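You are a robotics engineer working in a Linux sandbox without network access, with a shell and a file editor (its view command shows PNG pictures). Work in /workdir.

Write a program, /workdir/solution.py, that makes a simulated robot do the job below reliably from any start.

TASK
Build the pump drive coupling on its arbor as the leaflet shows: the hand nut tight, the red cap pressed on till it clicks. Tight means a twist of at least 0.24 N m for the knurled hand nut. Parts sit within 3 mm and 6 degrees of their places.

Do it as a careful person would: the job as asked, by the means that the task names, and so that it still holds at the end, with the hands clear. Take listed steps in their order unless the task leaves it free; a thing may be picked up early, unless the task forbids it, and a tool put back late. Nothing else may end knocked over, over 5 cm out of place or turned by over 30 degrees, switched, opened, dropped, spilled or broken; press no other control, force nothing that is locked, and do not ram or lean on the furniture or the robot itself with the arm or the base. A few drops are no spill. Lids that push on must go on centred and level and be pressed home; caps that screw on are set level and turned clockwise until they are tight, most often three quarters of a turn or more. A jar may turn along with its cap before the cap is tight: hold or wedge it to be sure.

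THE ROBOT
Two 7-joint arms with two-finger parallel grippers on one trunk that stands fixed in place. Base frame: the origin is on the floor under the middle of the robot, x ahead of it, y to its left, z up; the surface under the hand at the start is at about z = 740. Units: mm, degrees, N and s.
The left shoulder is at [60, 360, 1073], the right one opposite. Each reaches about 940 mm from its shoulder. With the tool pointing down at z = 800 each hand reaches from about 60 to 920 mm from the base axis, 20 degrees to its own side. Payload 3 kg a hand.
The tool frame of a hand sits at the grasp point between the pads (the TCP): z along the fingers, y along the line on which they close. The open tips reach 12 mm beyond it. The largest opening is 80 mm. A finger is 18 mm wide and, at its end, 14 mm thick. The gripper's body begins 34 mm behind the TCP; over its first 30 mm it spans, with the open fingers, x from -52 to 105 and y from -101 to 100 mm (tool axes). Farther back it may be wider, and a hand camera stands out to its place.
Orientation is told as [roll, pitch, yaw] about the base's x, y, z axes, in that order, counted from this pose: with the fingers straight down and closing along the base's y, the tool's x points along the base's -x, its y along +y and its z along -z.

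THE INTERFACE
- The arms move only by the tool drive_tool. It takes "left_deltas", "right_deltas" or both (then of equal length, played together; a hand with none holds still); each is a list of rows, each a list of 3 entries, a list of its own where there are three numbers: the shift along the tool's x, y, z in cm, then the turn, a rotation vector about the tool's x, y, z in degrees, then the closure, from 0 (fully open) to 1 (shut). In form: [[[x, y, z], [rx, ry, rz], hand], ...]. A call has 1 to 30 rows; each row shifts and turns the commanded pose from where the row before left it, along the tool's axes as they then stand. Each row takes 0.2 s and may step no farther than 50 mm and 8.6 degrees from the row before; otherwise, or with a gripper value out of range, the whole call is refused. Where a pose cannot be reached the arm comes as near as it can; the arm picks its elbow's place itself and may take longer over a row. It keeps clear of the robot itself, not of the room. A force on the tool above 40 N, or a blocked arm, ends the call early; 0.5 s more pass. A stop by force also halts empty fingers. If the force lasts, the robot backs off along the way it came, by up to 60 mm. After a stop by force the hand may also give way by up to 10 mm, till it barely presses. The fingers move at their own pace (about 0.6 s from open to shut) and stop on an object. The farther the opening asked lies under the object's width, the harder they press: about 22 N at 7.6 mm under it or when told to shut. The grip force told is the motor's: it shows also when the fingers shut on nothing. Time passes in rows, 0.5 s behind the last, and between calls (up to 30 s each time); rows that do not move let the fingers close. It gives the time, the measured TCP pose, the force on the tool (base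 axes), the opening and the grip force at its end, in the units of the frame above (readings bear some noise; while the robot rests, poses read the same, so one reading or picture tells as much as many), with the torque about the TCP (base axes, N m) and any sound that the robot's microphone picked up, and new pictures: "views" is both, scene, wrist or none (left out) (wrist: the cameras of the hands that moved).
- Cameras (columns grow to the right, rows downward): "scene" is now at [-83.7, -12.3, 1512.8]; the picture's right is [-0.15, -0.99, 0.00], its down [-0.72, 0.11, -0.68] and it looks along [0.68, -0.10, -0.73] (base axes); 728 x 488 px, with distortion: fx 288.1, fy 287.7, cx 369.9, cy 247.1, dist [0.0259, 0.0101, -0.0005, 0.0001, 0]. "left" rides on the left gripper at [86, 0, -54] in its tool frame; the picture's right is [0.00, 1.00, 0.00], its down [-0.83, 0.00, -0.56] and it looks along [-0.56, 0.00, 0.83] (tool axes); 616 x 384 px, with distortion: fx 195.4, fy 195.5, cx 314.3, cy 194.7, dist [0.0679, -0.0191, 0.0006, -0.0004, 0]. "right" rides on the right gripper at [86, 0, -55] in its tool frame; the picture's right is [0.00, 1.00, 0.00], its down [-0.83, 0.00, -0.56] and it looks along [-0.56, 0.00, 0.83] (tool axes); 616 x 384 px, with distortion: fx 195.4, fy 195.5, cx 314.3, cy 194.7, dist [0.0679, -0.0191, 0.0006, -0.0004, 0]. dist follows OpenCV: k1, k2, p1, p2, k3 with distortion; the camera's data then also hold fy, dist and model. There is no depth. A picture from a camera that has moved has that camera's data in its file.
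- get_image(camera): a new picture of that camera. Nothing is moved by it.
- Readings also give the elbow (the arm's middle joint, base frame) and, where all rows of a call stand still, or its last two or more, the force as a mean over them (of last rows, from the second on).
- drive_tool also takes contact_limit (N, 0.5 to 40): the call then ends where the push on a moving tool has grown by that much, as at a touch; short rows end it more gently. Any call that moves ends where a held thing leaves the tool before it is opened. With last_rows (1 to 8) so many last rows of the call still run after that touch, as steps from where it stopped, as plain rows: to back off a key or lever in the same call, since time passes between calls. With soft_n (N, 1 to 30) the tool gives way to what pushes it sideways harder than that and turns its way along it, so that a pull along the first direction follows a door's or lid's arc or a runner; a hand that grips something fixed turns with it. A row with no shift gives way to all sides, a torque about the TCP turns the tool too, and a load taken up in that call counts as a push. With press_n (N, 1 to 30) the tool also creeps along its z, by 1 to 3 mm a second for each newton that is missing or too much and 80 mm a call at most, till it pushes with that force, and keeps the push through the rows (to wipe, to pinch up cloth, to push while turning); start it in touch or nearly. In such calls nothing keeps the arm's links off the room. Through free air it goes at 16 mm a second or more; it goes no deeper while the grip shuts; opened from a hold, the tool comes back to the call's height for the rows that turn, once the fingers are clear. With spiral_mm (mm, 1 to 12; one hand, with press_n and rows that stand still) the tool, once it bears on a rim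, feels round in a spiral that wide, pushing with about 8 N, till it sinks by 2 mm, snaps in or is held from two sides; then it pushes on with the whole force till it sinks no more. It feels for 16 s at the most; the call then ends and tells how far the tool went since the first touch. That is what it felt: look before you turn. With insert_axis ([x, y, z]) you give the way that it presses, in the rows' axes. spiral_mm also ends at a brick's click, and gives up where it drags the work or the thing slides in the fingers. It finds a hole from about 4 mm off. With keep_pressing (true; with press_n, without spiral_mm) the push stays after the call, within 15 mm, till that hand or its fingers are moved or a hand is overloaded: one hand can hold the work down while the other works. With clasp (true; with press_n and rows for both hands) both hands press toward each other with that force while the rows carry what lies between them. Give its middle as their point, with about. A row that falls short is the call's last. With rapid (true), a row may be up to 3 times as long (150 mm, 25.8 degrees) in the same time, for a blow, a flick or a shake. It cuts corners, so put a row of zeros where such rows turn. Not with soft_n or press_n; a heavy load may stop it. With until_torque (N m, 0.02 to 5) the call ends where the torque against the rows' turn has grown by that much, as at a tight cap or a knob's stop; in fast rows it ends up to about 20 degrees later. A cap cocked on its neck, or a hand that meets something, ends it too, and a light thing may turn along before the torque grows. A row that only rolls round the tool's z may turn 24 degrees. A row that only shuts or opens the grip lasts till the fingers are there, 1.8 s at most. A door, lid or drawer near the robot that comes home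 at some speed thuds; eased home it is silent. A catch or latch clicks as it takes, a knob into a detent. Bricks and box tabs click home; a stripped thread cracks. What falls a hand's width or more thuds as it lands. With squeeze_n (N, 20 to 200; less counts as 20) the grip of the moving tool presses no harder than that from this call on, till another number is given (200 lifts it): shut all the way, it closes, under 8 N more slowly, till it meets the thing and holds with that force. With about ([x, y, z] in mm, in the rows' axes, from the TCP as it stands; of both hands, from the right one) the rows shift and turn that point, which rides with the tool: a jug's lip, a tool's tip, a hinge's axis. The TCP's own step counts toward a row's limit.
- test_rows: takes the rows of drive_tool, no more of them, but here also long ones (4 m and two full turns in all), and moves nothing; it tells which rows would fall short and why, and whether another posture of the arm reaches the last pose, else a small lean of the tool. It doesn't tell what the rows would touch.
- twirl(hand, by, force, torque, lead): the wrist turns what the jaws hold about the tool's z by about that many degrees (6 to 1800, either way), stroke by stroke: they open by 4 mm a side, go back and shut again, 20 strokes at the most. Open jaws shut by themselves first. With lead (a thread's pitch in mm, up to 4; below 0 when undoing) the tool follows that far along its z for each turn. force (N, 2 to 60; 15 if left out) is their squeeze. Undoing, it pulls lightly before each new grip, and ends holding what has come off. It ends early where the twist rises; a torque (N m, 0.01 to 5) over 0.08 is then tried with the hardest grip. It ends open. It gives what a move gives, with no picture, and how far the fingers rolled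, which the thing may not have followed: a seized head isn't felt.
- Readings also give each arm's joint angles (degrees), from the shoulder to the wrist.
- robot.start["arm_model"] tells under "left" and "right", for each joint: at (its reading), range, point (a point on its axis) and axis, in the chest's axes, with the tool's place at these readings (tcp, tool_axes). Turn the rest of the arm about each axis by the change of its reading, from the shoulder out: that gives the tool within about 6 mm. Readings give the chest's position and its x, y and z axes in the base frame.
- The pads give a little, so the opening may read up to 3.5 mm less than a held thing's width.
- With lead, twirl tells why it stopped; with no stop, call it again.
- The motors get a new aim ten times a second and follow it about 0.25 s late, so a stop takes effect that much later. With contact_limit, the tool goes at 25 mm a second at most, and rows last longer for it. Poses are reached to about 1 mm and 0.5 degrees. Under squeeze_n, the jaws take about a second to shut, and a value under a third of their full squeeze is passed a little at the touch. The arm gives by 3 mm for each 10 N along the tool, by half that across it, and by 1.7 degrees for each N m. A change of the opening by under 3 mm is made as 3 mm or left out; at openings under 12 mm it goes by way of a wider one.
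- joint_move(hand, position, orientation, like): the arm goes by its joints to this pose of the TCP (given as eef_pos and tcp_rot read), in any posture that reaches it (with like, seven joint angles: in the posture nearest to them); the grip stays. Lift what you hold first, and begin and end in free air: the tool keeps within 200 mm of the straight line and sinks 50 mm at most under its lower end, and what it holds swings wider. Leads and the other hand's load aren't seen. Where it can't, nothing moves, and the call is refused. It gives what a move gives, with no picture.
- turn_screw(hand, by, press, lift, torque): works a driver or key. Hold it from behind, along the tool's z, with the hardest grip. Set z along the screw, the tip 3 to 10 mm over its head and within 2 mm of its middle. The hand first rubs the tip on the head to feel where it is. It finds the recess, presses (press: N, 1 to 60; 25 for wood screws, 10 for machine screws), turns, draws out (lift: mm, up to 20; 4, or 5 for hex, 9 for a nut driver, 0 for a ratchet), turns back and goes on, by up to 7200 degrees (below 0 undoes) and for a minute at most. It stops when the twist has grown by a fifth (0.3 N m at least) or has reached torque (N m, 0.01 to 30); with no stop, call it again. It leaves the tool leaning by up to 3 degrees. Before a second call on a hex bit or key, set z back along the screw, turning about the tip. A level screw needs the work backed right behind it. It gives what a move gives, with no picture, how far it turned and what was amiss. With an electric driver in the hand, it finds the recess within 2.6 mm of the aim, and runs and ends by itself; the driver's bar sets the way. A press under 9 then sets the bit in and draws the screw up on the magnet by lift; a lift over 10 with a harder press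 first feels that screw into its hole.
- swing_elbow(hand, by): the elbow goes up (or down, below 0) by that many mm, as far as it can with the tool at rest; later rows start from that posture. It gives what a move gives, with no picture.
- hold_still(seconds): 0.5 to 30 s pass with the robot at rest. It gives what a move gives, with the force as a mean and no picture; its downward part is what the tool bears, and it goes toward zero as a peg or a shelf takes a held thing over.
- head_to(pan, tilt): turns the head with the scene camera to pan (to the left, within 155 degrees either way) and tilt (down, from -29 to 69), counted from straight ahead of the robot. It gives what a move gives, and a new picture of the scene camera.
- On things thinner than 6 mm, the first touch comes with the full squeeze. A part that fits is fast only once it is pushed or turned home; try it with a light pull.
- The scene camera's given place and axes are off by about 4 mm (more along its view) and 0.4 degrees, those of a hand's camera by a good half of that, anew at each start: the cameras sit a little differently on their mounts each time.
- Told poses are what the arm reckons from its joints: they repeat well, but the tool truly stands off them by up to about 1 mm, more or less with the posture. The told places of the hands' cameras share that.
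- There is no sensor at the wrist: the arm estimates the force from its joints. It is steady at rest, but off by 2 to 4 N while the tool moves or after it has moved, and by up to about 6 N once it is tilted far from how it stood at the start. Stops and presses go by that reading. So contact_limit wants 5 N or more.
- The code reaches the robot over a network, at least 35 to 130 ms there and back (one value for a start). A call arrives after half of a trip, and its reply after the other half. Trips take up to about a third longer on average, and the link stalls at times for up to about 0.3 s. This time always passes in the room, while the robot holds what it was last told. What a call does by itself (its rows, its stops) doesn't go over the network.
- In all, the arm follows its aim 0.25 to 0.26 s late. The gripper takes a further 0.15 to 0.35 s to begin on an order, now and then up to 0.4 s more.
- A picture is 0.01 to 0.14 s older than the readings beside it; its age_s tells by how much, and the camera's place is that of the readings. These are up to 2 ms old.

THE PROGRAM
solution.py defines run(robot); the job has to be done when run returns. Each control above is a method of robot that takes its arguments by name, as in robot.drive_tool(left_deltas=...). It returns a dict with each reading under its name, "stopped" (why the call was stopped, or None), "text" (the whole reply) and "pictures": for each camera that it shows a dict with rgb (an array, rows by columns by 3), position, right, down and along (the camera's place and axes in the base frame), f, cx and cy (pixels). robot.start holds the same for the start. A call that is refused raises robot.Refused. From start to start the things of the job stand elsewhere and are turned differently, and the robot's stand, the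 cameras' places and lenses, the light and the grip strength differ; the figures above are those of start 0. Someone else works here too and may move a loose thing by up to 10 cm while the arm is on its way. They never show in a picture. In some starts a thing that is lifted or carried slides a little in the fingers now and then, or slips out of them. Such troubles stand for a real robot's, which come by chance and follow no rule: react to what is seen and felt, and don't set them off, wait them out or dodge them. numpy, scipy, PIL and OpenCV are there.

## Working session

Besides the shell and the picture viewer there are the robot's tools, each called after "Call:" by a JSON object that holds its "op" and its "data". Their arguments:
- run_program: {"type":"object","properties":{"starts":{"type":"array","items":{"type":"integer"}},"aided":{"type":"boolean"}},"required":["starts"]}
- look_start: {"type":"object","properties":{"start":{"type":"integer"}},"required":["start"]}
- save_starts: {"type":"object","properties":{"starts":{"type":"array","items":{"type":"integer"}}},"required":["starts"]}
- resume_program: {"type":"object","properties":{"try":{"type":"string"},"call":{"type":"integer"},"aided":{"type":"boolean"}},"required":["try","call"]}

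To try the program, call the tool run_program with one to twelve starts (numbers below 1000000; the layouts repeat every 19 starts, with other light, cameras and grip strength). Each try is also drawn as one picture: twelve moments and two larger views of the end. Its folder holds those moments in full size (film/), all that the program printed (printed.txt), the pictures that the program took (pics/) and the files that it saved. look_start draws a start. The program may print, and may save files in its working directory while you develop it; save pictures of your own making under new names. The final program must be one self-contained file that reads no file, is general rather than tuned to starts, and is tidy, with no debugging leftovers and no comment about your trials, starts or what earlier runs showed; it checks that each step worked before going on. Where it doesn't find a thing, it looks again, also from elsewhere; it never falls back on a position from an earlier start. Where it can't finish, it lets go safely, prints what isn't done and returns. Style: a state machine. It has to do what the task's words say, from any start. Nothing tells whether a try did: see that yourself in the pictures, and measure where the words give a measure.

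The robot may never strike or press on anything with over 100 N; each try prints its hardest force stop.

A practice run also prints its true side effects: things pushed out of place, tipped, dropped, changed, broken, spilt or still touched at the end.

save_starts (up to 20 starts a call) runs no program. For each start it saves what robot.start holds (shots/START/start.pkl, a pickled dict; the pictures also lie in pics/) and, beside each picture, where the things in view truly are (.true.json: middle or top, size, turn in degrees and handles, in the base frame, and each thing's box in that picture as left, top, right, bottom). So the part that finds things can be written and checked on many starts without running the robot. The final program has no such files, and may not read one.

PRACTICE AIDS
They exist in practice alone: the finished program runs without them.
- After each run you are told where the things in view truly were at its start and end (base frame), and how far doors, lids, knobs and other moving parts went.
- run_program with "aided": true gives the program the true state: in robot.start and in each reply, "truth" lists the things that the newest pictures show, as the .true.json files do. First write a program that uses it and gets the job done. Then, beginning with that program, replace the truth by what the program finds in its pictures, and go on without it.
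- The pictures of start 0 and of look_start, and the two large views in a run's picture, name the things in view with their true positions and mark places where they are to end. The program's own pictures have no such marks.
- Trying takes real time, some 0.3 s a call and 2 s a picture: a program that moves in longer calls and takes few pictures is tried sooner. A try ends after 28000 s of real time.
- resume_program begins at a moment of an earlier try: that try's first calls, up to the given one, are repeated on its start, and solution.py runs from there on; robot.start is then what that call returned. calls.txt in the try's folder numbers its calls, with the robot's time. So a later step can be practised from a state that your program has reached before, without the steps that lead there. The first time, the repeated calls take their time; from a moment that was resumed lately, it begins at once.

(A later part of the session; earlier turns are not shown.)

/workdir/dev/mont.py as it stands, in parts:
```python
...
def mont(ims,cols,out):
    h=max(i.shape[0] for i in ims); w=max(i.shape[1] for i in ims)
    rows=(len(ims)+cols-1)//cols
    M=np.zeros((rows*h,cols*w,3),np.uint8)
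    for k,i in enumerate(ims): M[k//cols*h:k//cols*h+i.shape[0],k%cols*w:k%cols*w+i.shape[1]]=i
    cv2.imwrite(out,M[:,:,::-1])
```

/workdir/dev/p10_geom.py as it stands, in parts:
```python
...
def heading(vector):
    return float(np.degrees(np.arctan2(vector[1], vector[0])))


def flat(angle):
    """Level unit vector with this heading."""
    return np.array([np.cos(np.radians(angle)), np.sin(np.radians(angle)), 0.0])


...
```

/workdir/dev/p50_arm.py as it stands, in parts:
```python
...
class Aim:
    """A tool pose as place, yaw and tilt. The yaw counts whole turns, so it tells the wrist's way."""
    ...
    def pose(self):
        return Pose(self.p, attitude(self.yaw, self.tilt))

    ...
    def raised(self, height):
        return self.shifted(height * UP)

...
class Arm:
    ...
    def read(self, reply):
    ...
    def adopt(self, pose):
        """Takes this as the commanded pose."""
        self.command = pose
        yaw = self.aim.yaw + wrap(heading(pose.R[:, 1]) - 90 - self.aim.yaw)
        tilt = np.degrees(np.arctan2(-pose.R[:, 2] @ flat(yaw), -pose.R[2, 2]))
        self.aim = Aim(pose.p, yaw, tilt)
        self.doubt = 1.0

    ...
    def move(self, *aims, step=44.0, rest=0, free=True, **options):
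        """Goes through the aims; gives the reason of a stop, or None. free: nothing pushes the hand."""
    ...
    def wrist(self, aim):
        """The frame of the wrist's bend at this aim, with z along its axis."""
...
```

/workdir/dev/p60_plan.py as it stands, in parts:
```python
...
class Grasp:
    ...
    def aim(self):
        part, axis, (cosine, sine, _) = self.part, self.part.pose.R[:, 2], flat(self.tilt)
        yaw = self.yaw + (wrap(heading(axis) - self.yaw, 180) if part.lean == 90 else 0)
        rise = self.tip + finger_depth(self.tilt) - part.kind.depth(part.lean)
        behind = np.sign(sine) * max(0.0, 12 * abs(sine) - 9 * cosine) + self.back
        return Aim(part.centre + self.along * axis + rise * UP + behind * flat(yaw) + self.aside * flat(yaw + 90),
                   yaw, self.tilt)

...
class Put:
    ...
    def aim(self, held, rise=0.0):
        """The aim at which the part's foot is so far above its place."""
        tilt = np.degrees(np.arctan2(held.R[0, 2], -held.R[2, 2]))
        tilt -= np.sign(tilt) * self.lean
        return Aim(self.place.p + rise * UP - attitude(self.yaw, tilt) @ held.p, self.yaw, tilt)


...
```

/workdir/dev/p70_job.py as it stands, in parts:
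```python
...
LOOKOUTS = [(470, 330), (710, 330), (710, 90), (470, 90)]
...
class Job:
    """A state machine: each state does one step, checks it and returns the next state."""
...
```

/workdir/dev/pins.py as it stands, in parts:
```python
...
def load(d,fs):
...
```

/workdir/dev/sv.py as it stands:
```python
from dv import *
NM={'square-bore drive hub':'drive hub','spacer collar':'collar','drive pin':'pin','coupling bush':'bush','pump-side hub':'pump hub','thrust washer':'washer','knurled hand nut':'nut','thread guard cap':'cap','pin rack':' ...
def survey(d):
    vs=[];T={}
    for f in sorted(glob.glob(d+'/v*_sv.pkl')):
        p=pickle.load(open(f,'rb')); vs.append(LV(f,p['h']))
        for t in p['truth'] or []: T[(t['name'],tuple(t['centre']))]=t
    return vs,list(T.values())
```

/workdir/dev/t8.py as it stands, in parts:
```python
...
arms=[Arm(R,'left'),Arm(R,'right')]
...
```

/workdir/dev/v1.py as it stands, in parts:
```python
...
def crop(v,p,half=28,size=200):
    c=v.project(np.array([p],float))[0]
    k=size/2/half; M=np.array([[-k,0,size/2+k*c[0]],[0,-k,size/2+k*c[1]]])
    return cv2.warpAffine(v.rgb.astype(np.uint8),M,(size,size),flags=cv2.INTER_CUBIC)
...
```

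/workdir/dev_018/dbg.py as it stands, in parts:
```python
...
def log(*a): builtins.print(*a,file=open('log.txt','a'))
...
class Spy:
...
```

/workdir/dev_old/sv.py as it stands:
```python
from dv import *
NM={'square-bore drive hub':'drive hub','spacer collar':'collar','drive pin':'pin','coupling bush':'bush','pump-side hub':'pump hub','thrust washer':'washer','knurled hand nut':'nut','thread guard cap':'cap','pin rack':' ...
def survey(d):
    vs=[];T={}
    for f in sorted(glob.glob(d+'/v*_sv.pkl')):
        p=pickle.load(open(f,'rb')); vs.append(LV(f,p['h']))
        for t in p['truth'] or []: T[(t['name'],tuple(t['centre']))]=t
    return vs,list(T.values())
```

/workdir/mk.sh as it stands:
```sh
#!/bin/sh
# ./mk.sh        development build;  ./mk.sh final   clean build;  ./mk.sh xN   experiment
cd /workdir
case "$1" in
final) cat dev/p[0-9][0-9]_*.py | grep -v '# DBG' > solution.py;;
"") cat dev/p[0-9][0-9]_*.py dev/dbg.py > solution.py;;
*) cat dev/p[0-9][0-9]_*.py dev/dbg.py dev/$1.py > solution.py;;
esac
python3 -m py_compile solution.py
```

```bash
cd /workdir; python3 dev/rep.py 020; grep -n "untwist\|elbow" runs/020_start*/log.txt | head -20; grep -n -A75 "STATE release nut" runs/020_start5/log.txt | cut -c1-220
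```

```text
020_start4 | nut True | The coupling is built.
020_start5 | sp:drive hub>5.6 sp:drive hub>5.5 [drive hub [-0.36 -0.24 -5.57] 0.01 0.9 172 err [-0.1 0.6 -0.2] tilt 0 yaw -2.2] sp:drive hub>0.6 [close collar s0.02 n117.0] MISS:collar SURVEY:collar sp:collar>30.8 DROP at [600.6, 369.5, 1279.6] [459.5, -114.7, 919.8] RECOVER:nut LOST:nut SURVEY:nut tilted knurled hand nut [552.0, -99.0, 748.0] 180 [nut [ 4.62 0.68 -3.33] 0.12 0.66 109 err [-0.8 -1.5 -4.1] tilt 180] [insp nut z-3.07 s0.5 n76.0] !!nut   [356] stopped in row 12 (right hand): F passed its limit at 40 N (the readings are from [insp nut z-2.71 s0.82 n77.0] nut False [insp nut z-2.34 s0.8 n76.0] nut False [insp nut z-2.89 s0.75 n77.0] nut False [insp nut z-2.94 s0.85 n71.0] nut False [insp nut z-2.93 s0.82 n71.0] nut False [insp nut z-2.0 s0.74 n77.0] nut False nut False [insp nut z-3.22 s0.77 n77.0] nut False | Not done: nut, cap (8 tries to tighten the nut failed).
runs/020_start4/log.txt:6:  untwist [-0.8 -2.2  0.  90.3 -0.3 91.9 -0.8] [ 8.8 -2.2 -9.6 90.3 -0.3 91.8 -0.8] [ 599.6 -370.1 1280.3]
runs/020_start4/log.txt:16:  untwist [-1.7 -2.5  0.  90.5  1.1 91.7 -1.6] [-22.4  -2.3  20.7  90.2   1.   91.7  -1.6] [ 600.4  369.8 1280. ]
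runs/020_start4/log.txt:40:  untwist [-1.4 -2.   0.  90.   0.5 91.9 -1.7] [-16.8  -2.2  15.2  90.2   0.6  91.8  -1.7] [ 600.2 -370.7 1280. ]
runs/020_start4/log.txt:65:  untwist [-1.6 -2.6  0.  90.5  1.  91.8 -1.7] [-24.2  -2.2  22.5  90.1   0.8  91.8  -1.8] [ 600.3  369.9 1280.5]
runs/020_start4/log.txt:91:  untwist [-1.7 -2.1  0.  90.   0.8 91.9 -1.7] [-24.4  -2.3  22.7  90.2   0.8  91.9  -1.7] [ 600.2  369.9 1280.1]
runs/020_start4/log.txt:152:  untwist [-1.3 -2.   0.  90.   0.3 92.  -1.4] [-15.1  -2.   13.8  90.    0.4  92.   -1.4] [ 600.6  369.9 1279.6]
runs/020_start4/log.txt:180:  untwist [-1.4 -2.2  0.  90.1  0.6 91.9 -1.4] [-14.8  -2.2  13.3  90.3   0.6  91.7  -1.4] [ 600.1  369.7 1279.9]
runs/020_start4/log.txt:207:  untwist [-2.1 -2.2  0.  90.   1.3 91.9 -2.3] [-14.3  -2.1  12.8  90.1   0.6  91.9  -1.7] [ 600.1  369.8 1280.2]
runs/020_start4/log.txt:238:  untwist [-1.3 -2.   0.  90.   0.2 91.9 -1.5] [-9.4 -2.1  8.2 90.2  0.2 91.9 -1.4] [ 600.   369.4 1280.4]
runs/020_start4/log.txt:293:  untwist [-1.5 -1.9  0.  89.9  0.6 92.1 -1.4] [-16.6  -1.9  15.1  89.9   0.6  92.1  -1.5] [ 600.5 -370.2 1279.8]
runs/020_start4/log.txt:341:  untwist [-0.9 -1.9  0.  89.8 -0.2 92.2 -1.1] [ 5.5 -1.9 -6.4 89.8 -0.2 92.2 -1.1] [ 600.5  370.  1280.4]
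runs/020_start4/log.txt:366:  untwist [-1.6 -2.2  0.  90.2  0.7 91.9 -1.7] [-22.   -2.1  20.4  90.    0.7  92.   -1.7] [ 599.8 -370.  1280. ]
runs/020_start4/log.txt:411:  untwist [-1.5 -2.3  0.  90.5  0.7 91.6 -1.8] [-13.5  -2.3  12.   90.5   0.7  91.5  -1.8] [ 600.  -370.1 1279.4]
runs/020_start5/log.txt:6:  untwist [-0.6 -2.3  0.  90.4 -0.6 91.8 -0.5] [ 10.7  -2.3 -11.3  90.4  -0.6  91.8  -0.5] [ 599.2 -369.5 1280.6]
runs/020_start5/log.txt:16:  untwist [-1.5 -2.3  0.  90.4  0.7 91.7 -1.4] [-16.6  -2.3  15.1  90.4   0.7  91.7  -1.4] [ 599.6  369.7 1280. ]
runs/020_start5/log.txt:40:  untwist [-1.5 -1.6  0.  89.6  0.7 92.2 -1.5] [-17.1  -1.9  15.5  89.8   0.7  92.2  -1.6] [ 600.4 -370.3 1280.6]
runs/020_start5/log.txt:86:  untwist [-1.5 -2.2  0.  90.2  0.6 91.8 -1.7] [-15.   -2.2  13.5  90.2   0.6  91.8  -1.7] [ 600.4  369.9 1280.6]
runs/020_start5/log.txt:99:  untwist [-1.7 -2.2  0.  90.3  0.7 91.8 -1.5] [-15.4  -2.2  13.9  90.3   0.7  91.9  -1.4] [ 599.5 -369.9 1279.5]
runs/020_start5/log.txt:104:  untwist [-1.4 -2.4  0.  90.6  0.5 91.6 -1.4] [-8.3 -2.2  6.9 90.3  0.5 91.6 -1.3] [ 600.3 -369.9 1280. ]
runs/020_start5/log.txt:127:  untwist [-1.2 -2.1  0.  90.2  0.3 91.8 -0.9] [-8.1 -2.1  6.9 90.2  0.3 91.8 -0.9] [ 600.2  369.7 1280.5]
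472:STATE release nut 701.7
473-STATE inspect nut 704.9
474-   pic 348
475-  register [ 0.04  0.2  -0.03] 0.96 154
476-  inspect [-0.66 -0.4  -3.07] -0.0 0.5 76 err [-2.2 -2.3  7.4] tilt 180
477-STATE screw nut 704.9
478-  stroke 220.0 106.55 11.4 [-0.4  6.6  6. ] [-0.15 -0.14  0.13]
479-   [356] stopped in row 12 (right hand): F passed its limit at 40 N (the readings are from after the stop); the commanded pose is now the measured one
480-  stroke 73.32 105.48 11.4 [-0.6  2.5  0.4] [-0.14 -0.34 -0.2 ]
481-  stroke 220.0 105.12 22.8 [13.3  5.7  1. ] [-0.22 -0.38 -0.11]
482-  stroke 220.0 104.05 22.8 [9.2 2.6 1.1] [ 0.04 -0.24 -0.05]
483-  stroke 220.0 102.98 22.8 [5.2 2.2 0.5] [-0.11 -0.17  0.02]
484-  stroke 220.0 101.91 22.8 [2.8 0.9 4. ] [-0.09 -0.22 -0.06]
485-  stroke 220.0 100.84 33.9 [ 4.3 -0.1  1.4] [-0.03 -0.09 -0.13]
486-  stroke 220.0 99.78 33.9 [2.6 1.8 2. ] [-0.09 -0.15 -0.07]
487-  stroke 220.0 98.71 34.6 [2.7 1.8 2.2] [-0.13 -0.02 -0.09]
488-  stroke 220.0 97.64 34.7 [0.5 1.3 2.6] [-0.2   0.01 -0.06]
489-  stroke 220.0 96.57 33.9 [-0.2  0.2  4.5] [-0.09 -0.16 -0.13]
490-STATE tighten nut 885.1
491-  stroke 150.0 96.05 34.1 [ 0.  -0.3  1.7] [-0.1  -0.14 -0.14]
492-  stroke 60.0 96.05 35.1 [-0.1 -0.1  2.8] [ 0.01 -0.17 -0.02]
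493-   pic 411
494-  register [ 0.04 -0.01  0.18] 0.97 169
495-  inspect [-0.18 -0.45 -2.71] -0.0 0.82 77 err [-1.7 -3.4 -2.6] tilt 180
496-  nut False [-0.18 -0.45 93.29] 0.82 err [-1.7 -3.4 -2.6] tilt 180
497-STATE tighten nut 910.0
498-  stroke 150.0 96.05 34.2 [ 0.2 -1.2  0.8] [ 0.1  -0.24 -0.07]
499-  stroke 60.0 96.05 35.1 [ 2.  -0.2  1.4] [-0.02 -0.11 -0.17]
500-   pic 421
501-  register [-0.22  0.11 -0.02] 0.96 168
502-  inspect [-0.35 -0.41 -2.34] -0.0 0.8 76 err [-2.1 -3.3 -2.2] tilt 180
503-  nut False [-0.35 -0.41 93.66] 0.8 err [-2.1 -3.3 -2.2] tilt 180
504-STATE tighten nut 933.3
505-  stroke 150.0 96.05 34.1 [0.7 0.9 1.6] [-0.16  0.02 -0.1 ]
506-  stroke 60.0 96.05 35.1 [ 1.6  2.3 -0.4] [-0.18 -0.05 -0.05]
507-   pic 431
508-  register [-0.04 -0.26  0.08] 0.96 168
509-  inspect [-0.07 -0.85 -2.89] -0.0 0.75 77 err [-1.8 -3.  -2.7] tilt 180
510-  nut False [-0.07 -0.85 93.11] 0.75 err [-1.8 -3.  -2.7] tilt 180
511-STATE tighten nut 957.3
512-  stroke 150.0 96.05 34.1 [-0.8  1.5  1.9] [-0.13 -0.17 -0.22]
513-  stroke 60.0 96.05 35.1 [1.4 1.1 0.4] [-0.21  0.04 -0.12]
514-   pic 441
515-  register [ 0.23  0.23 -0.08] 0.96 168
516-  inspect [-0.07 -0.82 -2.94] -0.0 0.85 71 err [-1.6 -2.7 -2.8] tilt 180
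517-  nut False [-0.07 -0.82 93.06] 0.85 err [-1.6 -2.7 -2.8] tilt 180
518-STATE tighten nut 981.0
519-  stroke 150.0 96.05 34.1 [-0.3 -0.2  0.1] [-0.05 -0.2  -0.09]
520-  stroke 60.0 96.05 35.1 [0.2 0.4 0.3] [-0.07 -0.13 -0.25]
521-   pic 451
522-  register [-0.3   0.03 -0.04] 0.96 168
523-  inspect [-0.15 -0.59 -2.93] -0.0 0.82 71 err [-2.  -2.4 -2.9] tilt 180
524-  nut False [-0.15 -0.59 93.07] 0.82 err [-2.  -2.4 -2.9] tilt 180
525-STATE tighten nut 1004.2
526-  stroke 150.0 96.05 34.1 [ 3.4  0.9 -0.2] [-0.08 -0.15 -0.09]
527-  stroke 60.0 96.05 35.1 [-0.4  1.8 -0.4] [-0.2   0.01 -0.13]
528-   pic 461
529-  register [ 0.12 -0.01  0.08] 0.96 168
530-  inspect [-0.16 -0.35 -2.  ] -0.0 0.74 77 err [-1.9 -3.2 -1.9] tilt 180
531-  nut False [-0.16 -0.35 94.  ] 0.74 err [-1.9 -3.2 -1.9] tilt 180
532-STATE tighten nut 1027.7
533-  stroke 150.0 96.05 34.1 [0.4 0.5 0.2] [-0.03  0.   -0.23]
534-  stroke 60.0 96.05 35.1 [-1.1  1.6 -1.3] [-0.08 -0.17 -0.1 ]
535-   pic 471
536-  register [ 0.12 -0.04  0.14] 0.97 168
537-  inspect [-0.56 -0.22 -1.57] -0.0 0.75 76 err [-2.2 -3.1 -1.3] tilt 180
538-  nut False [-0.56 -0.22 94.42] 0.75 err [-2.2 -3.1 -1.3] tilt 180
539-STATE tighten nut 1051.3
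540-  stroke 150.0 96.05 34.1 [-0.5  0.2 -0.4] [-0.15 -0.06 -0.15]
541-  stroke 60.0 96.05 35.1 [-0.5 -1.7  0.1] [ 0.04 -0.24 -0.13]
542-   pic 481
543-  register [-0.05 -0.15 -0.02] 0.96 168
544-  inspect [-0.31 -0.12 -3.22] -0.0 0.77 77 err [-2.  -3.2 -3. ] tilt 180
545-  nut False [-0.31 -0.12 92.77] 0.77 err [-2.  -3.2 -3. ] tilt 180
546-STATE tighten nut 1074.1
547-  untwist [-0.9 -1.8  0.  89.7 -0.1 92.1 -1. ] [ 6.8 -2.1 -7.7 90.1 -0.1 91.9 -1. ] [ 600.2 -369.5 1279.9]
```

```bash
cd /workdir; sed -n 1,20p runs/020_start5/log.txt | cut -c1-250; sed -n '/STATE carry nut/,/STATE release nut/p' runs/020_start5/log.txt | cut -c1-220; cat dev/v1.py; grep -n "joint_move" -A3 runs/020_start5/calls.txt | head -12
```

```text
STATE find_arbor drive hub 0.0
   pic 4
   pic 6
   pic 8
   pic 10
  untwist [-0.6 -2.3  0.  90.4 -0.6 91.8 -0.5] [ 10.7  -2.3 -11.3  90.4  -0.6  91.8  -0.5] [ 599.2 -369.5 1280.6]
   pic 14
   pic 16
   pic 18
   pic 20
STATE calibrate drive hub 37.3
   pic 22
   pic 24
   pic 26
  calib [635.29 -14.57 740.22] -0.08 0.86 [ 0.26  1.84  3.27 -0.18  0.01  0.02]
  untwist [-1.5 -2.3  0.  90.4  0.7 91.7 -1.4] [-16.6  -2.3  15.1  90.4   0.7  91.7  -1.4] [ 599.6  369.7 1280. ]
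   pic 31
   pic 33
   pic 35
  calib [633.53 -16.77 740.2 ] -0.23 0.85 [ 3.16 -1.   -1.41 -0.41  0.11  0.04]
STATE carry nut 631.7
  put 45 -0.1 0.0 cost 0.94
   DROP at [600.6, 369.5, 1279.6] [459.5, -114.7, 919.8]
   [309] stopped in row 6 (right hand): the held thing left the tool; the commanded pose is now the measured one
STATE recover nut 633.4
STATE lost nut 633.4
STATE survey nut 634.6
  untwist [-1.7 -2.6  0.  90.7  0.8 91.5 -1.9] [-16.9  -2.3  15.4  90.5   0.7  91.5  -1.7] [ 600.1 -369.7 1280.1]
   pic 314
   pic 316
   pic 318
   pic 320
  untwist [-1.3 -1.8  0.  89.9  0.1 92.1 -1. ] [-9.6 -1.8  8.3 89.9  0.1 92.1 -1. ] [ 600.5 -370.2 1279.6]
   pic 324
   pic 326
   pic 328
   pic 330
STATE take_stock nut 669.6
   stock leaflet [ 819.74 -120.68  740.24] 1 1.0 err [-92.3  -3.7  -1.3] tilt 0 yaw -0.8
   stock pin rack [725.62 239.56 739.92] 0 0.76 err [ 0.6 -0.4 -0.1] tilt 0 yaw -0.1
   stock washer stand [ 579.49 -362.93  740.09] -1 1.0 err [-2.5 -1.9  0.1] tilt 0 yaw 0.6
   stock cap [759.33  55.37 739.99] 0 0.95 err [ 0.3 -0.6 -0.4] tilt 0
   stock nut [ 549.05 -100.66  740.  ] 0 0.76 err [-2.9 -1.7 -0.1] tilt 180
   TILTED {'name': 'knurled hand nut', 'centre': [552.0, -99.0, 748.0], 'size': [34.0, 34.0, 16.0], 'yaw': 59.0, 'tilt': 180, 'foot_top_z': [740.0, 756.0]}
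STATE choose nut 669.6
  grasp right [ 549.05 -100.66  756.  ] 10.0 0 o 57 tip 4 0 0 0 cost 1.32 q3 8.3
STATE approach nut 657.2
   pic 334
   nb nut [-0.26 -1.27  0.01] 0.88 58
   pic 336
  close [-2.41 -0.05 -0.06] 0.0 0.73 105 err [-5.6 -3.  -0.2] tilt 180
STATE grip nut 685.5
  width 35.0 held [ 0.67 -0.   16.76]
STATE carry nut 690.4
  put 45 0.0 0.0 cost 0.9
STATE align nut 694.4
   pic 343
  register [0.02 0.01 0.16] 0.98 168
  inhand [ 4.62  0.68 -3.33] 0.12 0.66 109 err [-0.8 -1.5 -4.1] tilt 180
STATE insert nut 698.5
  down -1.6 False [0.1 1.  0. ] [0.49 0.31]
STATE release nut 701.7
from sv import *
import sys
def crop(v,p,half=28,size=200):
    c=v.project(np.array([p],float))[0]
    k=size/2/half; M=np.array([[-k,0,size/2+k*c[0]],[0,-k,size/2+k*c[1]]])
    return cv2.warpAffine(v.rgb.astype(np.uint8),M,(size,size),flags=cv2.INTER_CUBIC)
def views(run,lo,hi):
    out=[]
    for f in sorted(glob.glob(f'../runs/{run}/v*.pkl')):
        n=int(os.path.basename(f)[1:4]); d=pickle.load(open(f,'rb'))
        if lo<=n<=hi: out.append(LV(f,d['h'],d.get('mount')))
    return out
if __name__=='__main__':
    ims=[]
    for run,p in (('018_start18',(632,-104,760)),('018_start11',(704,-29,760)),('018_start14',(559,180,746)),('018_start9',(626,203,746))):
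        fs=[int(os.path.basename(f)[1:4]) for f in sorted(glob.glob(f'../runs/{run}/v*_sv.pkl'))]
        vs=views(run,fs[0],fs[7]); ims+=[crop(v,p,28,160) for v in vs[:8]]
    mont(ims,8,'/tmp/a.png')
12:12 24.9 s joint_move
13-13 28.4 s drive_tool
14-14 28.5 s get_image
15-15 31.3 s drive_tool
--
29:29 61.8 s joint_move
30-30 66.2 s drive_tool
31-31 66.3 s get_image
32-32 70.0 s drive_tool
--
38:38 96.5 s joint_move
39-39 98.4 s test_rows
```

```bash
cd /workdir/dev; python3 - <<'E'
from v1 import *
import pickle
ims=[]
def tr(f,name):
    d=pickle.load(open(f,'rb')); return [t for t in d['truth'] if t['name']==name]
for n in (316,318,334,336,343,348,411):
    f=glob.glob(f'../runs/020_start5/v{n}_*')[0]; v=LV(f,'right'); t=tr(f,'knurled hand nut')
    ims.append(crop(v,t[0]['centre'] if t else [552,-99,748],[18,18,30,50,70,50,50][len(ims)],240))
fs=sorted(glob.glob('../runs/020_start5/v*_r_*.pkl'))
L=open('../runs/020_start5/log.txt').read().split('STATE approach nut')[1]
import re
ns=[int(x) for x in re.findall(r'pic (\d+)',L)[:2]]
for n,h in zip([4,6]+ns,(18,18,30,50)):
    f=glob.glob(f'../runs/020_start5/v{n:03d}_*')[0]; v=LV(f,'right'); ims.append(crop(v,[461,-113,748],h,240))
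mont(ims,4,'/tmp/a.png')
E
```

```text
(no output)
```

View /tmp/a.png

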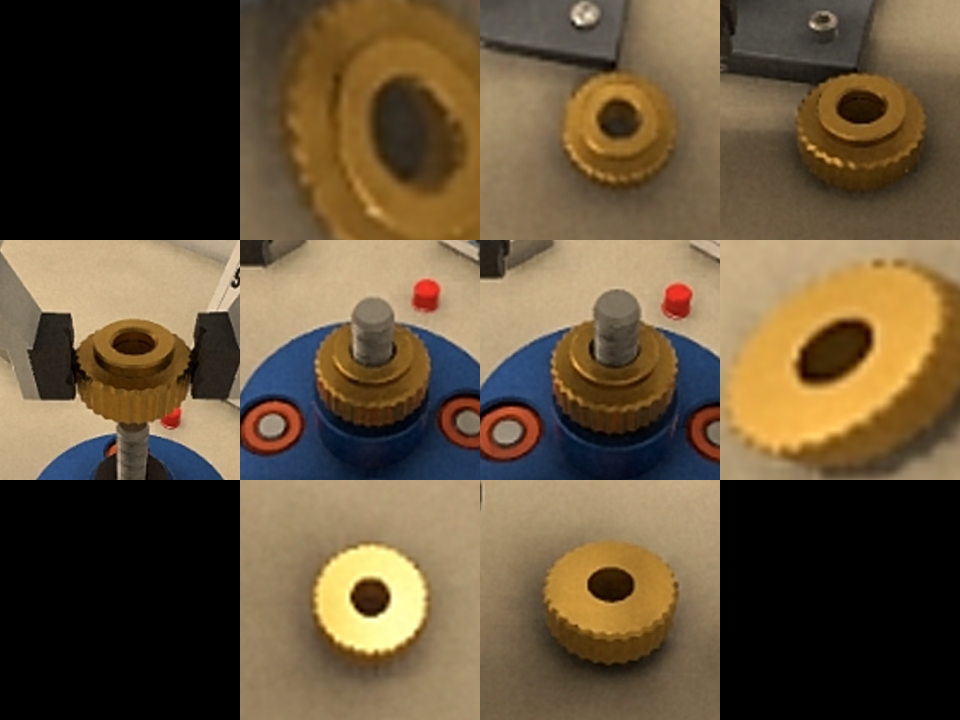

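```bash
cd /workdir; cat > dev/x5.py <<'E'

def run(robot):
    robot=Spy(robot); j=Job(robot); a=j.arms[0]; j.arm=a
    a.move(a.home,rest=2); print(a.joints)
    for x,y in LOOKOUTS: a.move(Aim([x,y,950],0),rest=1)
    a.move(Aim([600,0,950],-120,30),rest=1); print(a.joints)
    a.move(a.home.raised(-80),rest=2); print(a.joints,a.reply['time_s'])
    r=a.read(robot.joint_move(hand='left',position=a.home.p.tolist(),orientation=[0.,0.,0.],like=[-1,-2,0,90,0,92,-1])); print(r['text'][:300]); print(a.joints,a.pose.p,r['time_s']); a.adopt(a.pose)
    a.move(a.home.raised(-80),rest=2); print(a.joints,a.reply['time_s'])
    r=a.read(robot.joint_move(hand='left',position=a.home.p.tolist(),orientation=[0.,0.,0.],like=[20,-2,-20,90,0,92,-1])); print(a.joints,a.pose.p,r['time_s']); a.adopt(a.pose)
    a.move(Aim([600,370,950],0),rest=1); print(a.joints,a.reply['left_elbow'])
    r=a.read(robot.swing_elbow(hand='left',by=300)); print(r['text'][:200]); print(a.joints,a.reply['left_elbow'],r['time_s'])
    a.move(Aim([600,0,950],-120,30),rest=1); print(a.joints,a.reply['left_elbow'])
    r=a.read(robot.swing_elbow(hand='left',by=300)); print(a.joints,a.reply['left_elbow'],r['time_s'])
    a.move(Aim([600,370,950],0),rest=1); print(a.joints,a.reply['left_elbow'])
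    r=a.read(robot.joint_move(hand='left',position=a.home.p.tolist(),orientation=[0.,0.,0.],like=[-1,-2,0,90,0,92,-1])); print(a.joints,a.pose.p,r['time_s']); a.adopt(a.pose)
E
./mk.sh x5
```

```text
(no output)
```

Call:
{"op": "run_program", "data": {"starts": [0], "aided": true}}

```text
start 0: the program ran to its end; ended at 42 s after 16 calls; force stops 0; side effects: none; picture: runs/021_start0/film.png
truly, at the start (base frame, mm): drive pin middle [761.0, -117.0, 762.0], turned -132.0 degrees; coupling bush middle [554.0, -218.0, 757.0], turned 105.0 degrees; drive pin middle [662.0, 15.0, 762.0], turned -90.0 degrees; coupling bush middle [749.0, -57.0, 757.0], turned 65.0 degrees; drive pin middle [627.0, 174.0, 762.0], turned -58.0 degrees; coupling bush middle [827.0, -422.0, 757.0], turned -90.0 degrees; drive pin middle [464.0, -88.0, 762.0], turned -160.0 degrees; coupling bush middle [486.0, -396.0, 757.0], turned -148.0 degrees; square-bore drive hub middle [557.0, 62.0, 753.0], turned 66.0 degrees; spacer collar middle [639.0, 235.0, 745.0], turned 168.0 degrees; pump-side hub middle [682.0, -439.0, 756.0], turned -179.0 degrees; thrust washer middle [642.0, -346.0, 754.0], turned -85.0 degrees; knurled hand nut middle [661.0, -275.0, 748.0], turned 8.0 degrees; thread guard cap middle [785.0, 229.0, 747.0], turned -105.0 degrees; washer stand middle [642.0, -346.0, 746.0], turned -85.0 degrees; pin rack middle [725.0, 140.0, 750.0], turned -90.0 degrees
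truly, at the end (base frame, mm): drive pin middle [761.0, -117.0, 762.0], turned -132.0 degrees; coupling bush middle [554.0, -218.0, 757.0], turned 105.0 degrees; drive pin middle [662.0, 15.0, 762.0], turned -90.0 degrees; coupling bush middle [749.0, -57.0, 757.0], turned 65.0 degrees; drive pin middle [627.0, 174.0, 762.0], turned -58.0 degrees; coupling bush middle [827.0, -422.0, 757.0], turned -90.0 degrees; drive pin middle [464.0, -88.0, 762.0], turned -160.0 degrees; coupling bush middle [486.0, -396.0, 757.0], turned -148.0 degrees; square-bore drive hub middle [557.0, 62.0, 753.0], turned 66.0 degrees; spacer collar middle [639.0, 235.0, 745.0], turned 168.0 degrees; pump-side hub middle [682.0, -439.0, 756.0], turned -179.0 degrees; thrust washer middle [642.0, -346.0, 754.0], turned -85.0 degrees; knurled hand nut middle [661.0, -275.0, 748.0], turned 8.0 degrees; thread guard cap middle [785.0, 229.0, 747.0], turned -105.0 degrees; washer stand middle [642.0, -346.0, 746.0], turned -85.0 degrees
[ 6.4 -2.1 -7.3 90.2 -0.3 91.8 -0.7]
[ 33.2  28.8   9.   97.6 -37.2  65.8 -59.5]
[  8.1  -4.3  -8.8 104.6  -0.7  79.6  -0.7] 22.4
time_s: 23.5
left_eef_pos: [600.4, 370.3, 1279.8]
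left_tcp_rot: [0.0, -0.2, -0.1]
left_ft_force: [0.0, -1.1, -1.1]
left_ft_torque: [0.16, -0.12, -0.16]
left_width: 80.2
left_finger_force: 0.1
left_joint angles: [7.8, -2.2, -8.7, 90.3, -0.3, 91.6, -1.0]
left_elbow: [131.1, 362.8, 1392.0]
right_eef_po
[ 7.8 -2.2 -8.7 90.3 -0.3 91.6 -1. ] [ 600.4  370.3 1279.8] 23.5
[  7.7  -4.2  -8.4 104.4  -0.6  79.9  -0.7] 25.3
[ 7.4 -2.  -8.3 90.  -0.3 92.  -1. ] [ 600.4  369.9 1279.9] 26.5
[  6.4   8.   -7.6 127.7   1.5  44.5  -2.3] [185.1, 356.9, 1375.2]
time_s: 30.2
left_eef_pos: [600.1, 369.9, 950.6]
left_tcp_rot: [0.0, 0.1, -0.2]
left_ft_force: [0.2, -1.4, -0.3]
left_ft_torque: [0.18, 0.1, 0.04]
left_width: 80.2
left_finger_force: 0.1
left_joint an
[  6.5   8.   -7.6 127.7   1.5  44.5  -2.3] [185.1, 356.9, 1375.2] 30.2
[ 30.8  29.1  11.8  97.4 -39.1  66.7 -58.1] [244.1, 230.1, 1309.9]
[ 30.8  29.1  11.8  97.4 -39.   66.7 -58. ] [244.1, 230.9, 1310.2] 35.6
[  4.9   8.   -6.1 127.8   1.4  44.3  -1.9] [186.1, 358.0, 1374.0]
[ 4.6 -2.1 -5.4 90.2 -0.2 91.8 -1.2] [ 600.1  369.4 1279.9] 42.1
```

```bash
cd /workdir/dev; python3 - <<'E'
from t8 import *
for d in sorted(glob.glob('../runs/01[78]_*')+glob.glob('../runs/020*')):
    out={'left':[],'right':[]}
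    for f in sorted(glob.glob(d+'/v*.pkl')):
        p=pickle.load(open(f,'rb')); h=p['h']; L=p['last']; a=arms[h=='right']
        if h+'_elbow' not in L: continue
        a.adopt(rd(L,h)); w=a.wrist(a.aim).p; n=flat(heading(w-a.shoulder)+90*a.side)
        out[h].append((round((np.array(L[h+'_elbow'])-a.shoulder)@n),round(L[h+'_joint angles'][2]),round(L[h+'_elbow'][1]),round(a.aim.tilt),int(os.path.basename(f)[1:4])))
    print(d[8:],[(h[0],min(v),max(v)) for h,v in out.items() if v],'min y',min(v[2] for v in out['right']))
E
```

```text
017_start1 [('l', (-20, 14, 341, 15, 145), (93, 31, 338, 15, 125)), ('r', (-75, 35, -290, 0, 49), (109, 45, -304, 0, 337))] min y -405
017_start2 [('l', (-101, -47, 107, 45, 75), (83, 36, 269, 0, 33)), ('r', (-92, 42, -273, 0, 50), (97, 33, -346, 15, 208))] min y -420
017_start3 [('l', (-45, 22, 320, 0, 106), (62, 32, 248, 0, 33)), ('r', (-79, 37, -286, 0, 97), (123, 37, -212, 45, 40))] min y -416
017_start4 [('l', (-72, 34, 293, 0, 62), (86, 35, 340, 0, 95)), ('r', (-68, 33, -296, 0, 71), (82, 37, -258, 0, 25))] min y -400
017_start5 [('l', (-11, -6, 340, 0, 6), (72, 32, 285, 0, 33)), ('r', (-196, 65, -169, 0, 340), (167, 58, -390, 0, 184))] min y -468
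017_start6 [('l', (-2, -2, 327, 0, 318), (84, 37, 269, 0, 33)), ('r', (-22, -3, -271, 30, 198), (77, 25, -272, 0, 59))] min y -393
018_start10 [('l', (-6, -3, 345, 0, 6), (73, 35, 234, 0, 33)), ('r', (-3, -2, -347, 0, 15), (168, 47, -449, 30, 188))] min y -472
018_start11 [('l', (-105, -49, 246, 0, 182), (291, -78, 648, 0, 269)), ('r', (-123, 51, -242, 0, 129), (139, 44, -312, 15, 96))] min y -447
018_start12 [('l', (-3, 2, 356, 0, 4), (102, 40, 307, 0, 72)), ('r', (-11, -6, -340, 0, 15), (140, 51, -505, 45, 200))] min y -505
018_start13 [('l', (-98, -46, 174, 0, 233), (169, -71, 527, 0, 255)), ('r', (-71, 34, -294, 0, 136), (98, 31, -182, 45, 40))] min y -401
018_start14 [('l', (-113, -53, 235, 0, 152), (319, -74, 675, 0, 230)), ('r', (-196, -67, -48, 45, 269), (151, -91, -438, 0, 343))] min y -495
018_start16 [('l', (-10, -6, 342, 0, 317), (87, 28, 353, 16, 98)), ('r', (-13, -7, -338, 0, 15), (107, 30, -293, 30, 176))] min y -368
018_start17 [('l', (-75, -43, 270, 0, 390), (256, -78, 613, 0, 448)), ('r', (-92, -44, -259, 0, 441), (128, 36, -310, 30, 176))] min y -432
018_start18 [('l', (-83, -40, 188, 0, 180), (319, -74, 676, -2, 491)), ('r', (-289, -106, -75, 0, 380), (212, -69, -553, 0, 508))] min y -553
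018_start4 [('l', (-112, -56, 233, 0, 332), (163, -55, 530, 0, 284)), ('r', (-69, 33, -296, 0, 134), (83, 37, -259, 0, 25))] min y -427
018_start7 [('l', (-28, -17, 319, -2, 152), (72, 33, 333, 0, 33)), ('r', (-65, 29, -302, 0, 106), (152, 62, -282, 11, 138))] min y -441
018_start8 [('l', (-99, -47, 173, 0, 225), (168, -71, 526, 0, 247)), ('r', (-150, 57, -215, 0, 128), (151, 57, -391, 0, 62))] min y -414
018_start9 [('l', (-97, -46, 253, 0, 209), (254, -78, 611, 0, 281)), ('r', (-61, -32, -289, 0, 274), (74, 33, -253, 0, 25))] min y -414
020_start4 [('l', (-12, 30, 324, 45, 41), (120, 50, 343, 0, 98)), ('r', (-2, -1, -349, 0, 6), (83, 30, -195, 30, 215))] min y -359
020_start5 [('l', (-39, 20, 326, 0, 88), (85, 22, 298, 45, 43)), ('r', (-42, 21, -323, 0, 314), (84, 22, -301, 45, 266))] min y -392
```

```bash
cd /workdir; cat > dev/x5.py <<'E'

def run(robot):
    robot=Spy(robot); j=Job(robot); a=j.arms[0]; j.arm=a
    def st(t):
        w=a.wrist(a.aim).p; n=flat(heading(w-a.shoulder)+90*a.side)
        print(t,a.joints,a.reply['left_elbow'],round((np.array(a.reply['left_elbow'])-a.shoulder)@n),a.pose.p,a.reply['time_s'])
    a.move(a.home,rest=2)
    for k in range(4):
        a.move(*[Aim([x,y,950],0) for x,y in LOOKOUTS],rest=1); st('loop')
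    a.move(a.home,rest=2); st('home')
    a.move(Aim([470,90,950],0),rest=2); st('back')
    a.read(robot.swing_elbow(hand='left',by=300)); st('swing')
    a.move(a.home,rest=2); st('home')
    for k in range(3):
        a.move(*[Aim([x,y,950],0) for x,y in LOOKOUTS[::-1]],rest=1); st('loop')
    a.move(Aim([750,100,930],-100,30),rest=2); st('far')
    a.read(robot.swing_elbow(hand='left',by=300)); st('swing')
    a.move(a.home,rest=2); st('home')
E
./mk.sh x5
```

```text
(no output)
```

Call:
{"op": "run_program", "data": {"starts": [0], "aided": true}}

```text
start 0: the program ran to its end; ended at 82 s after 22 calls; force stops 0; side effects: none; picture: runs/022_start0/film.png
truly, at the start (base frame, mm): drive pin middle [761.0, -117.0, 762.0], turned -132.0 degrees; coupling bush middle [554.0, -218.0, 757.0], turned 105.0 degrees; drive pin middle [662.0, 15.0, 762.0], turned -90.0 degrees; coupling bush middle [749.0, -57.0, 757.0], turned 65.0 degrees; drive pin middle [627.0, 174.0, 762.0], turned -58.0 degrees; coupling bush middle [827.0, -422.0, 757.0], turned -90.0 degrees; drive pin middle [464.0, -88.0, 762.0], turned -160.0 degrees; coupling bush middle [486.0, -396.0, 757.0], turned -148.0 degrees; square-bore drive hub middle [557.0, 62.0, 753.0], turned 66.0 degrees; spacer collar middle [639.0, 235.0, 745.0], turned 168.0 degrees; pump-side hub middle [682.0, -439.0, 756.0], turned -179.0 degrees; thrust washer middle [642.0, -346.0, 754.0], turned -85.0 degrees; knurled hand nut middle [661.0, -275.0, 748.0], turned 8.0 degrees; thread guard cap middle [785.0, 229.0, 747.0], turned -105.0 degrees; washer stand middle [642.0, -346.0, 746.0], turned -85.0 degrees; pin rack middle [725.0, 140.0, 750.0], turned -90.0 degrees
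truly, at the end (base frame, mm): drive pin middle [761.0, -117.0, 762.0], turned -132.0 degrees; coupling bush middle [554.0, -218.0, 757.0], turned 105.0 degrees; drive pin middle [662.0, 15.0, 762.0], turned -90.0 degrees; coupling bush middle [749.0, -57.0, 757.0], turned 65.0 degrees; drive pin middle [627.0, 174.0, 762.0], turned -58.0 degrees; coupling bush middle [827.0, -422.0, 757.0], turned -90.0 degrees; drive pin middle [464.0, -88.0, 762.0], turned -160.0 degrees; coupling bush middle [486.0, -396.0, 757.0], turned -148.0 degrees; square-bore drive hub middle [557.0, 62.0, 753.0], turned 66.0 degrees; spacer collar middle [639.0, 235.0, 745.0], turned 168.0 degrees; pump-side hub middle [682.0, -439.0, 756.0], turned -179.0 degrees; thrust washer middle [642.0, -346.0, 754.0], turned -85.0 degrees; knurled hand nut middle [661.0, -275.0, 748.0], turned 8.0 degrees; thread guard cap middle [785.0, 229.0, 747.0], turned -105.0 degrees; washer stand middle [642.0, -346.0, 746.0], turned -85.0 degrees
loop [ 27.5   0.5   5.8 137.8  -0.1  41.7  33.5] [131.0, 313.1, 1388.0] 0 [470.2  90.8 949.7] 11.2
loop [ 35.5   0.5  -2.2 137.7   0.   41.7  33.5] [130.9, 313.2, 1388.0] 0 [470.3  90.4 949.9] 19.1
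loop [ 44.2   0.5 -10.8 137.6   0.2  41.8  32.9] [131.1, 312.9, 1388.0] 0 [470.1  89.9 950. ] 27.0
loop [ 54.2   0.6 -20.8 137.5   0.4  41.9  32.8] [131.2, 312.2, 1387.9] -1 [470.3  89.6 950.5] 34.9
home [ 39.8  -2.7 -39.6  90.   -1.7  92.1   0.4] [131.0, 368.9, 1392.0] 8 [ 599.7  369.6 1280.3] 38.5
back [ 53.3   0.7 -20.  137.6   0.4  41.9  33.2] [131.1, 311.9, 1387.9] -1 [470.1  89.8 949.5] 42.1
swing [ 53.3   0.7 -20.  137.6   0.4  41.9  33.2] [131.1, 311.9, 1387.9] -1 [470.2  89.9 949.7] 43.0
home [ 39.7  -2.7 -39.5  90.2  -1.7  91.9   0.2] [131.2, 369.0, 1392.1] 8 [ 599.7  370.3 1279.6] 46.5
loop [ 34.6 -13.9 -31.5 152.1 -11.2  40.4  12.4] [78.0, 399.8, 1397.1] 41 [470.6 330.  949.5] 55.3
loop [ 25.2 -13.1 -21.8 152.2  -7.5  40.2   9.6] [76.0, 387.0, 1398.1] 28 [470.2 330.6 950.6] 63.2
loop [ 17.4 -12.2 -13.6 152.1  -4.4  39.9   7.5] [77.1, 374.9, 1399.0] 16 [471.4 329.7 949.8] 71.8
far [ 31.6  49.8  -6.4  65.2 -24.3  75.8 -64.6] [314.8, 214.1, 1214.0] -1 [749.6  99.2 930.4] 76.9
swing [ 31.6  49.8  -6.4  65.2 -24.3  75.8 -64.6] [316.0, 213.9, 1213.9] 0 [749.6  99.2 930.4] 77.8
home [ 16.5  -2.1 -17.2  90.   -0.5  92.1  -1.1] [131.0, 364.0, 1392.0] 3 [ 599.7  370.8 1280.4] 82.2
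```

```bash
cd /workdir; cat > dev/x5.py <<'E'

def run(robot):
    robot=Spy(robot); j=Job(robot); a=j.arms[0]; j.arm=a
    def st(t):
        w=a.wrist(a.aim).p; n=flat(heading(w-a.shoulder)+90*a.side)
        print(t,a.joints,a.reply['left_elbow'],round((np.array(a.reply['left_elbow'])-a.shoulder)@n),a.pose.p,a.reply['time_s'])
    a.move(a.home,rest=2)
    for k in range(8):
        a.move(*[Aim([x,y,950],0) for x,y in LOOKOUTS],rest=1)
    st('loop')
    a.move(Aim([710,90,950],0),rest=2); st('far')
    r=a.read(robot.swing_elbow(hand='left',by=300)); st('swing'); print(r['stopped'])
    a.move(a.home,rest=2); st('home')
    a.move(Aim([635,0,930],-90),rest=2); st('arbor')
    a.read(robot.swing_elbow(hand='left',by=300)); st('swing')
    a.move(Aim([635,0,930],-180),rest=2); st('arbor')
    a.read(robot.swing_elbow(hand='left',by=300)); st('swing')
    a.move(a.home,rest=2); st('home')
E
./mk.sh x5
```

```text
(no output)
```

Call:
{"op": "run_program", "data": {"starts": [0], "aided": true}}

```text
start 0: the program ran to its end; ended at 91 s after 25 calls; force stops 0; side effects: none; picture: runs/023_start0/film.png
truly, at the start (base frame, mm): drive pin middle [761.0, -117.0, 762.0], turned -132.0 degrees; coupling bush middle [554.0, -218.0, 757.0], turned 105.0 degrees; drive pin middle [662.0, 15.0, 762.0], turned -90.0 degrees; coupling bush middle [749.0, -57.0, 757.0], turned 65.0 degrees; drive pin middle [627.0, 174.0, 762.0], turned -58.0 degrees; coupling bush middle [827.0, -422.0, 757.0], turned -90.0 degrees; drive pin middle [464.0, -88.0, 762.0], turned -160.0 degrees; coupling bush middle [486.0, -396.0, 757.0], turned -148.0 degrees; square-bore drive hub middle [557.0, 62.0, 753.0], turned 66.0 degrees; spacer collar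 middle [639.0, 235.0, 745.0], turned 168.0 degrees; pump-side hub middle [682.0, -439.0, 756.0], turned -179.0 degrees; thrust washer middle [642.0, -346.0, 754.0], turned -85.0 degrees; knurled hand nut middle [661.0, -275.0, 748.0], turned 8.0 degrees; thread guard cap middle [785.0, 229.0, 747.0], turned -105.0 degrees; washer stand middle [642.0, -346.0, 746.0], turned -85.0 degrees; pin rack middle [725.0, 140.0, 750.0], turned -90.0 degrees
truly, at the end (base frame, mm): drive pin middle [761.0, -117.0, 762.0], turned -132.0 degrees; coupling bush middle [554.0, -218.0, 757.0], turned 105.0 degrees; drive pin middle [662.0, 15.0, 762.0], turned -90.0 degrees; coupling bush middle [749.0, -57.0, 757.0], turned 65.0 degrees; drive pin middle [627.0, 174.0, 762.0], turned -58.0 degrees; coupling bush middle [827.0, -422.0, 757.0], turned -90.0 degrees; drive pin middle [464.0, -88.0, 762.0], turned -160.0 degrees; coupling bush middle [486.0, -396.0, 757.0], turned -148.0 degrees; square-bore drive hub middle [557.0, 62.0, 753.0], turned 66.0 degrees; spacer collar middle [639.0, 235.0, 745.0], turned 168.0 degrees; pump-side hub middle [682.0, -439.0, 756.0], turned -179.0 degrees; thrust washer middle [642.0, -346.0, 754.0], turned -85.0 degrees; knurled hand nut middle [661.0, -275.0, 748.0], turned 8.0 degrees; thread guard cap middle [785.0, 229.0, 747.0], turned -105.0 degrees; washer stand middle [642.0, -346.0, 746.0], turned -85.0 degrees
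loop [125.6 -30.3 -91.  135.2 -39.9  51.8  61.7] [221.0, 442.9, 1345.0] 158 [470.   89.9 950.3] 66.9
far [ 160.1  -51.7 -120.7   85.1  -46.    69.8   46. ] [342.1, 387.1, 1236.1] 133 [709.1  90.6 949.6] 70.2
swing [ 161.9  -49.5 -124.    85.3  -42.8   68.3   44.6] [338.2, 379.0, 1243.1] 124 [709.1  90.2 949.7] 71.1
None
home [ 94.5 -25.7 -75.7  89.2 -25.1  97.   17.1] [149.0, 472.2, 1366.9] 111 [ 599.1  370.3 1280. ] 74.7
arbor [ 161.9  -56.4 -112.4   92.2  -54.9   70.2  -28.8] [350.0, 373.8, 1222.0] 166 [635.6   0.  929.8] 78.7
swing [ 162.9  -54.5 -114.5   92.4  -52.6   68.7  -29.6] [347.1, 370.0, 1229.0] 161 [635.6  -0.1 929.9] 79.6
arbor [ 159.4  -63.5 -105.1   91.3  -63.    76.1 -116.3] [362.2, 387.8, 1194.9] 184 [634.8   0.1 930.6] 83.2
swing [ 163.6  -53.2 -115.9   92.4  -50.9   68.2 -120.6] [343.9, 366.1, 1234.2] 156 [634.8   0.1 930.8] 84.3
home [  96.2    9.9 -104.5   89.8    9.6   92.9   -8. ] [136.1, 318.1, 1387.9] -43 [ 599.9  369.5 1279.9] 90.7
```

```bash
cd /workdir; cat > dev/x5.py <<'E'

def run(robot):
    robot=Spy(robot); j=Job(robot); a=j.arms[0]; j.arm=a
    def st(t):
        print(t,a.joints,a.reply['left_elbow'],a.pose.p,a.reply['time_s'])
    a.move(a.home,rest=2)
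    for n in (2,2,3):
        for k in range(n):
            a.move(*[Aim([x,y,950],0) for x,y in LOOKOUTS],rest=1)
        a.move(a.home,rest=2); st('home')
        r=a.read(robot.joint_move(hand='left',position=a.home.p.tolist(),orientation=[0.,0.,0.],like=[0,-2,0,90,0,92,0])); st('jm'); a.adopt(a.pose)
E
./mk.sh x5
```

```text
(no output)
```

Call:
{"op": "run_program", "data": {"starts": [0], "aided": true}}

```text
start 0: the program ran to its end; ended at 79 s after 21 calls; force stops 0; side effects: none; picture: runs/024_start0/film.png
truly, at the start (base frame, mm): drive pin middle [761.0, -117.0, 762.0], turned -132.0 degrees; coupling bush middle [554.0, -218.0, 757.0], turned 105.0 degrees; drive pin middle [662.0, 15.0, 762.0], turned -90.0 degrees; coupling bush middle [749.0, -57.0, 757.0], turned 65.0 degrees; drive pin middle [627.0, 174.0, 762.0], turned -58.0 degrees; coupling bush middle [827.0, -422.0, 757.0], turned -90.0 degrees; drive pin middle [464.0, -88.0, 762.0], turned -160.0 degrees; coupling bush middle [486.0, -396.0, 757.0], turned -148.0 degrees; square-bore drive hub middle [557.0, 62.0, 753.0], turned 66.0 degrees; spacer collar middle [639.0, 235.0, 745.0], turned 168.0 degrees; pump-side hub middle [682.0, -439.0, 756.0], turned -179.0 degrees; thrust washer middle [642.0, -346.0, 754.0], turned -85.0 degrees; knurled hand nut middle [661.0, -275.0, 748.0], turned 8.0 degrees; thread guard cap middle [785.0, 229.0, 747.0], turned -105.0 degrees; washer stand middle [642.0, -346.0, 746.0], turned -85.0 degrees; pin rack middle [725.0, 140.0, 750.0], turned -90.0 degrees
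truly, at the end (base frame, mm): drive pin middle [761.0, -117.0, 762.0], turned -132.0 degrees; coupling bush middle [554.0, -218.0, 757.0], turned 105.0 degrees; drive pin middle [662.0, 15.0, 762.0], turned -90.0 degrees; coupling bush middle [749.0, -57.0, 757.0], turned 65.0 degrees; drive pin middle [627.0, 174.0, 762.0], turned -58.0 degrees; coupling bush middle [827.0, -422.0, 757.0], turned -90.0 degrees; drive pin middle [464.0, -88.0, 762.0], turned -160.0 degrees; coupling bush middle [486.0, -396.0, 757.0], turned -148.0 degrees; square-bore drive hub middle [557.0, 62.0, 753.0], turned 66.0 degrees; spacer collar middle [639.0, 235.0, 745.0], turned 168.0 degrees; pump-side hub middle [682.0, -439.0, 756.0], turned -179.0 degrees; thrust washer middle [642.0, -346.0, 754.0], turned -85.0 degrees; knurled hand nut middle [661.0, -275.0, 748.0], turned 8.0 degrees; thread guard cap middle [785.0, 229.0, 747.0], turned -105.0 degrees; washer stand middle [642.0, -346.0, 746.0], turned -85.0 degrees
home [ 18.8  -2.2 -19.3  90.2  -0.7  91.8  -0.4] [130.9, 364.8, 1392.0] [ 600.4  369.9 1279.3] 23.2
jm [ 18.8  -2.1 -19.3  90.   -0.7  91.9  -0.4] [130.9, 364.8, 1392.0] [ 600.2  369.8 1280.4] 25.4
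home [ 35.2  -2.6 -35.2  90.2  -1.4  91.9   0. ] [131.1, 367.8, 1392.0] [ 600.1  370.3 1280.1] 45.2
jm [ 16.   -2.2 -16.6  90.2  -0.6  91.9  -0.6] [131.0, 363.9, 1392.1] [ 600.1  370.1 1280.3] 47.0
home [ 41.5  -2.5 -41.3  89.8  -1.8  92.2   0. ] [132.0, 369.0, 1391.1] [ 600.6  370.7 1280.2] 76.5
jm [ 22.9  -2.5 -23.2  90.5  -1.1  91.4  -0.4] [130.0, 365.9, 1392.1] [ 600.2  370.4 1280.2] 78.5
```

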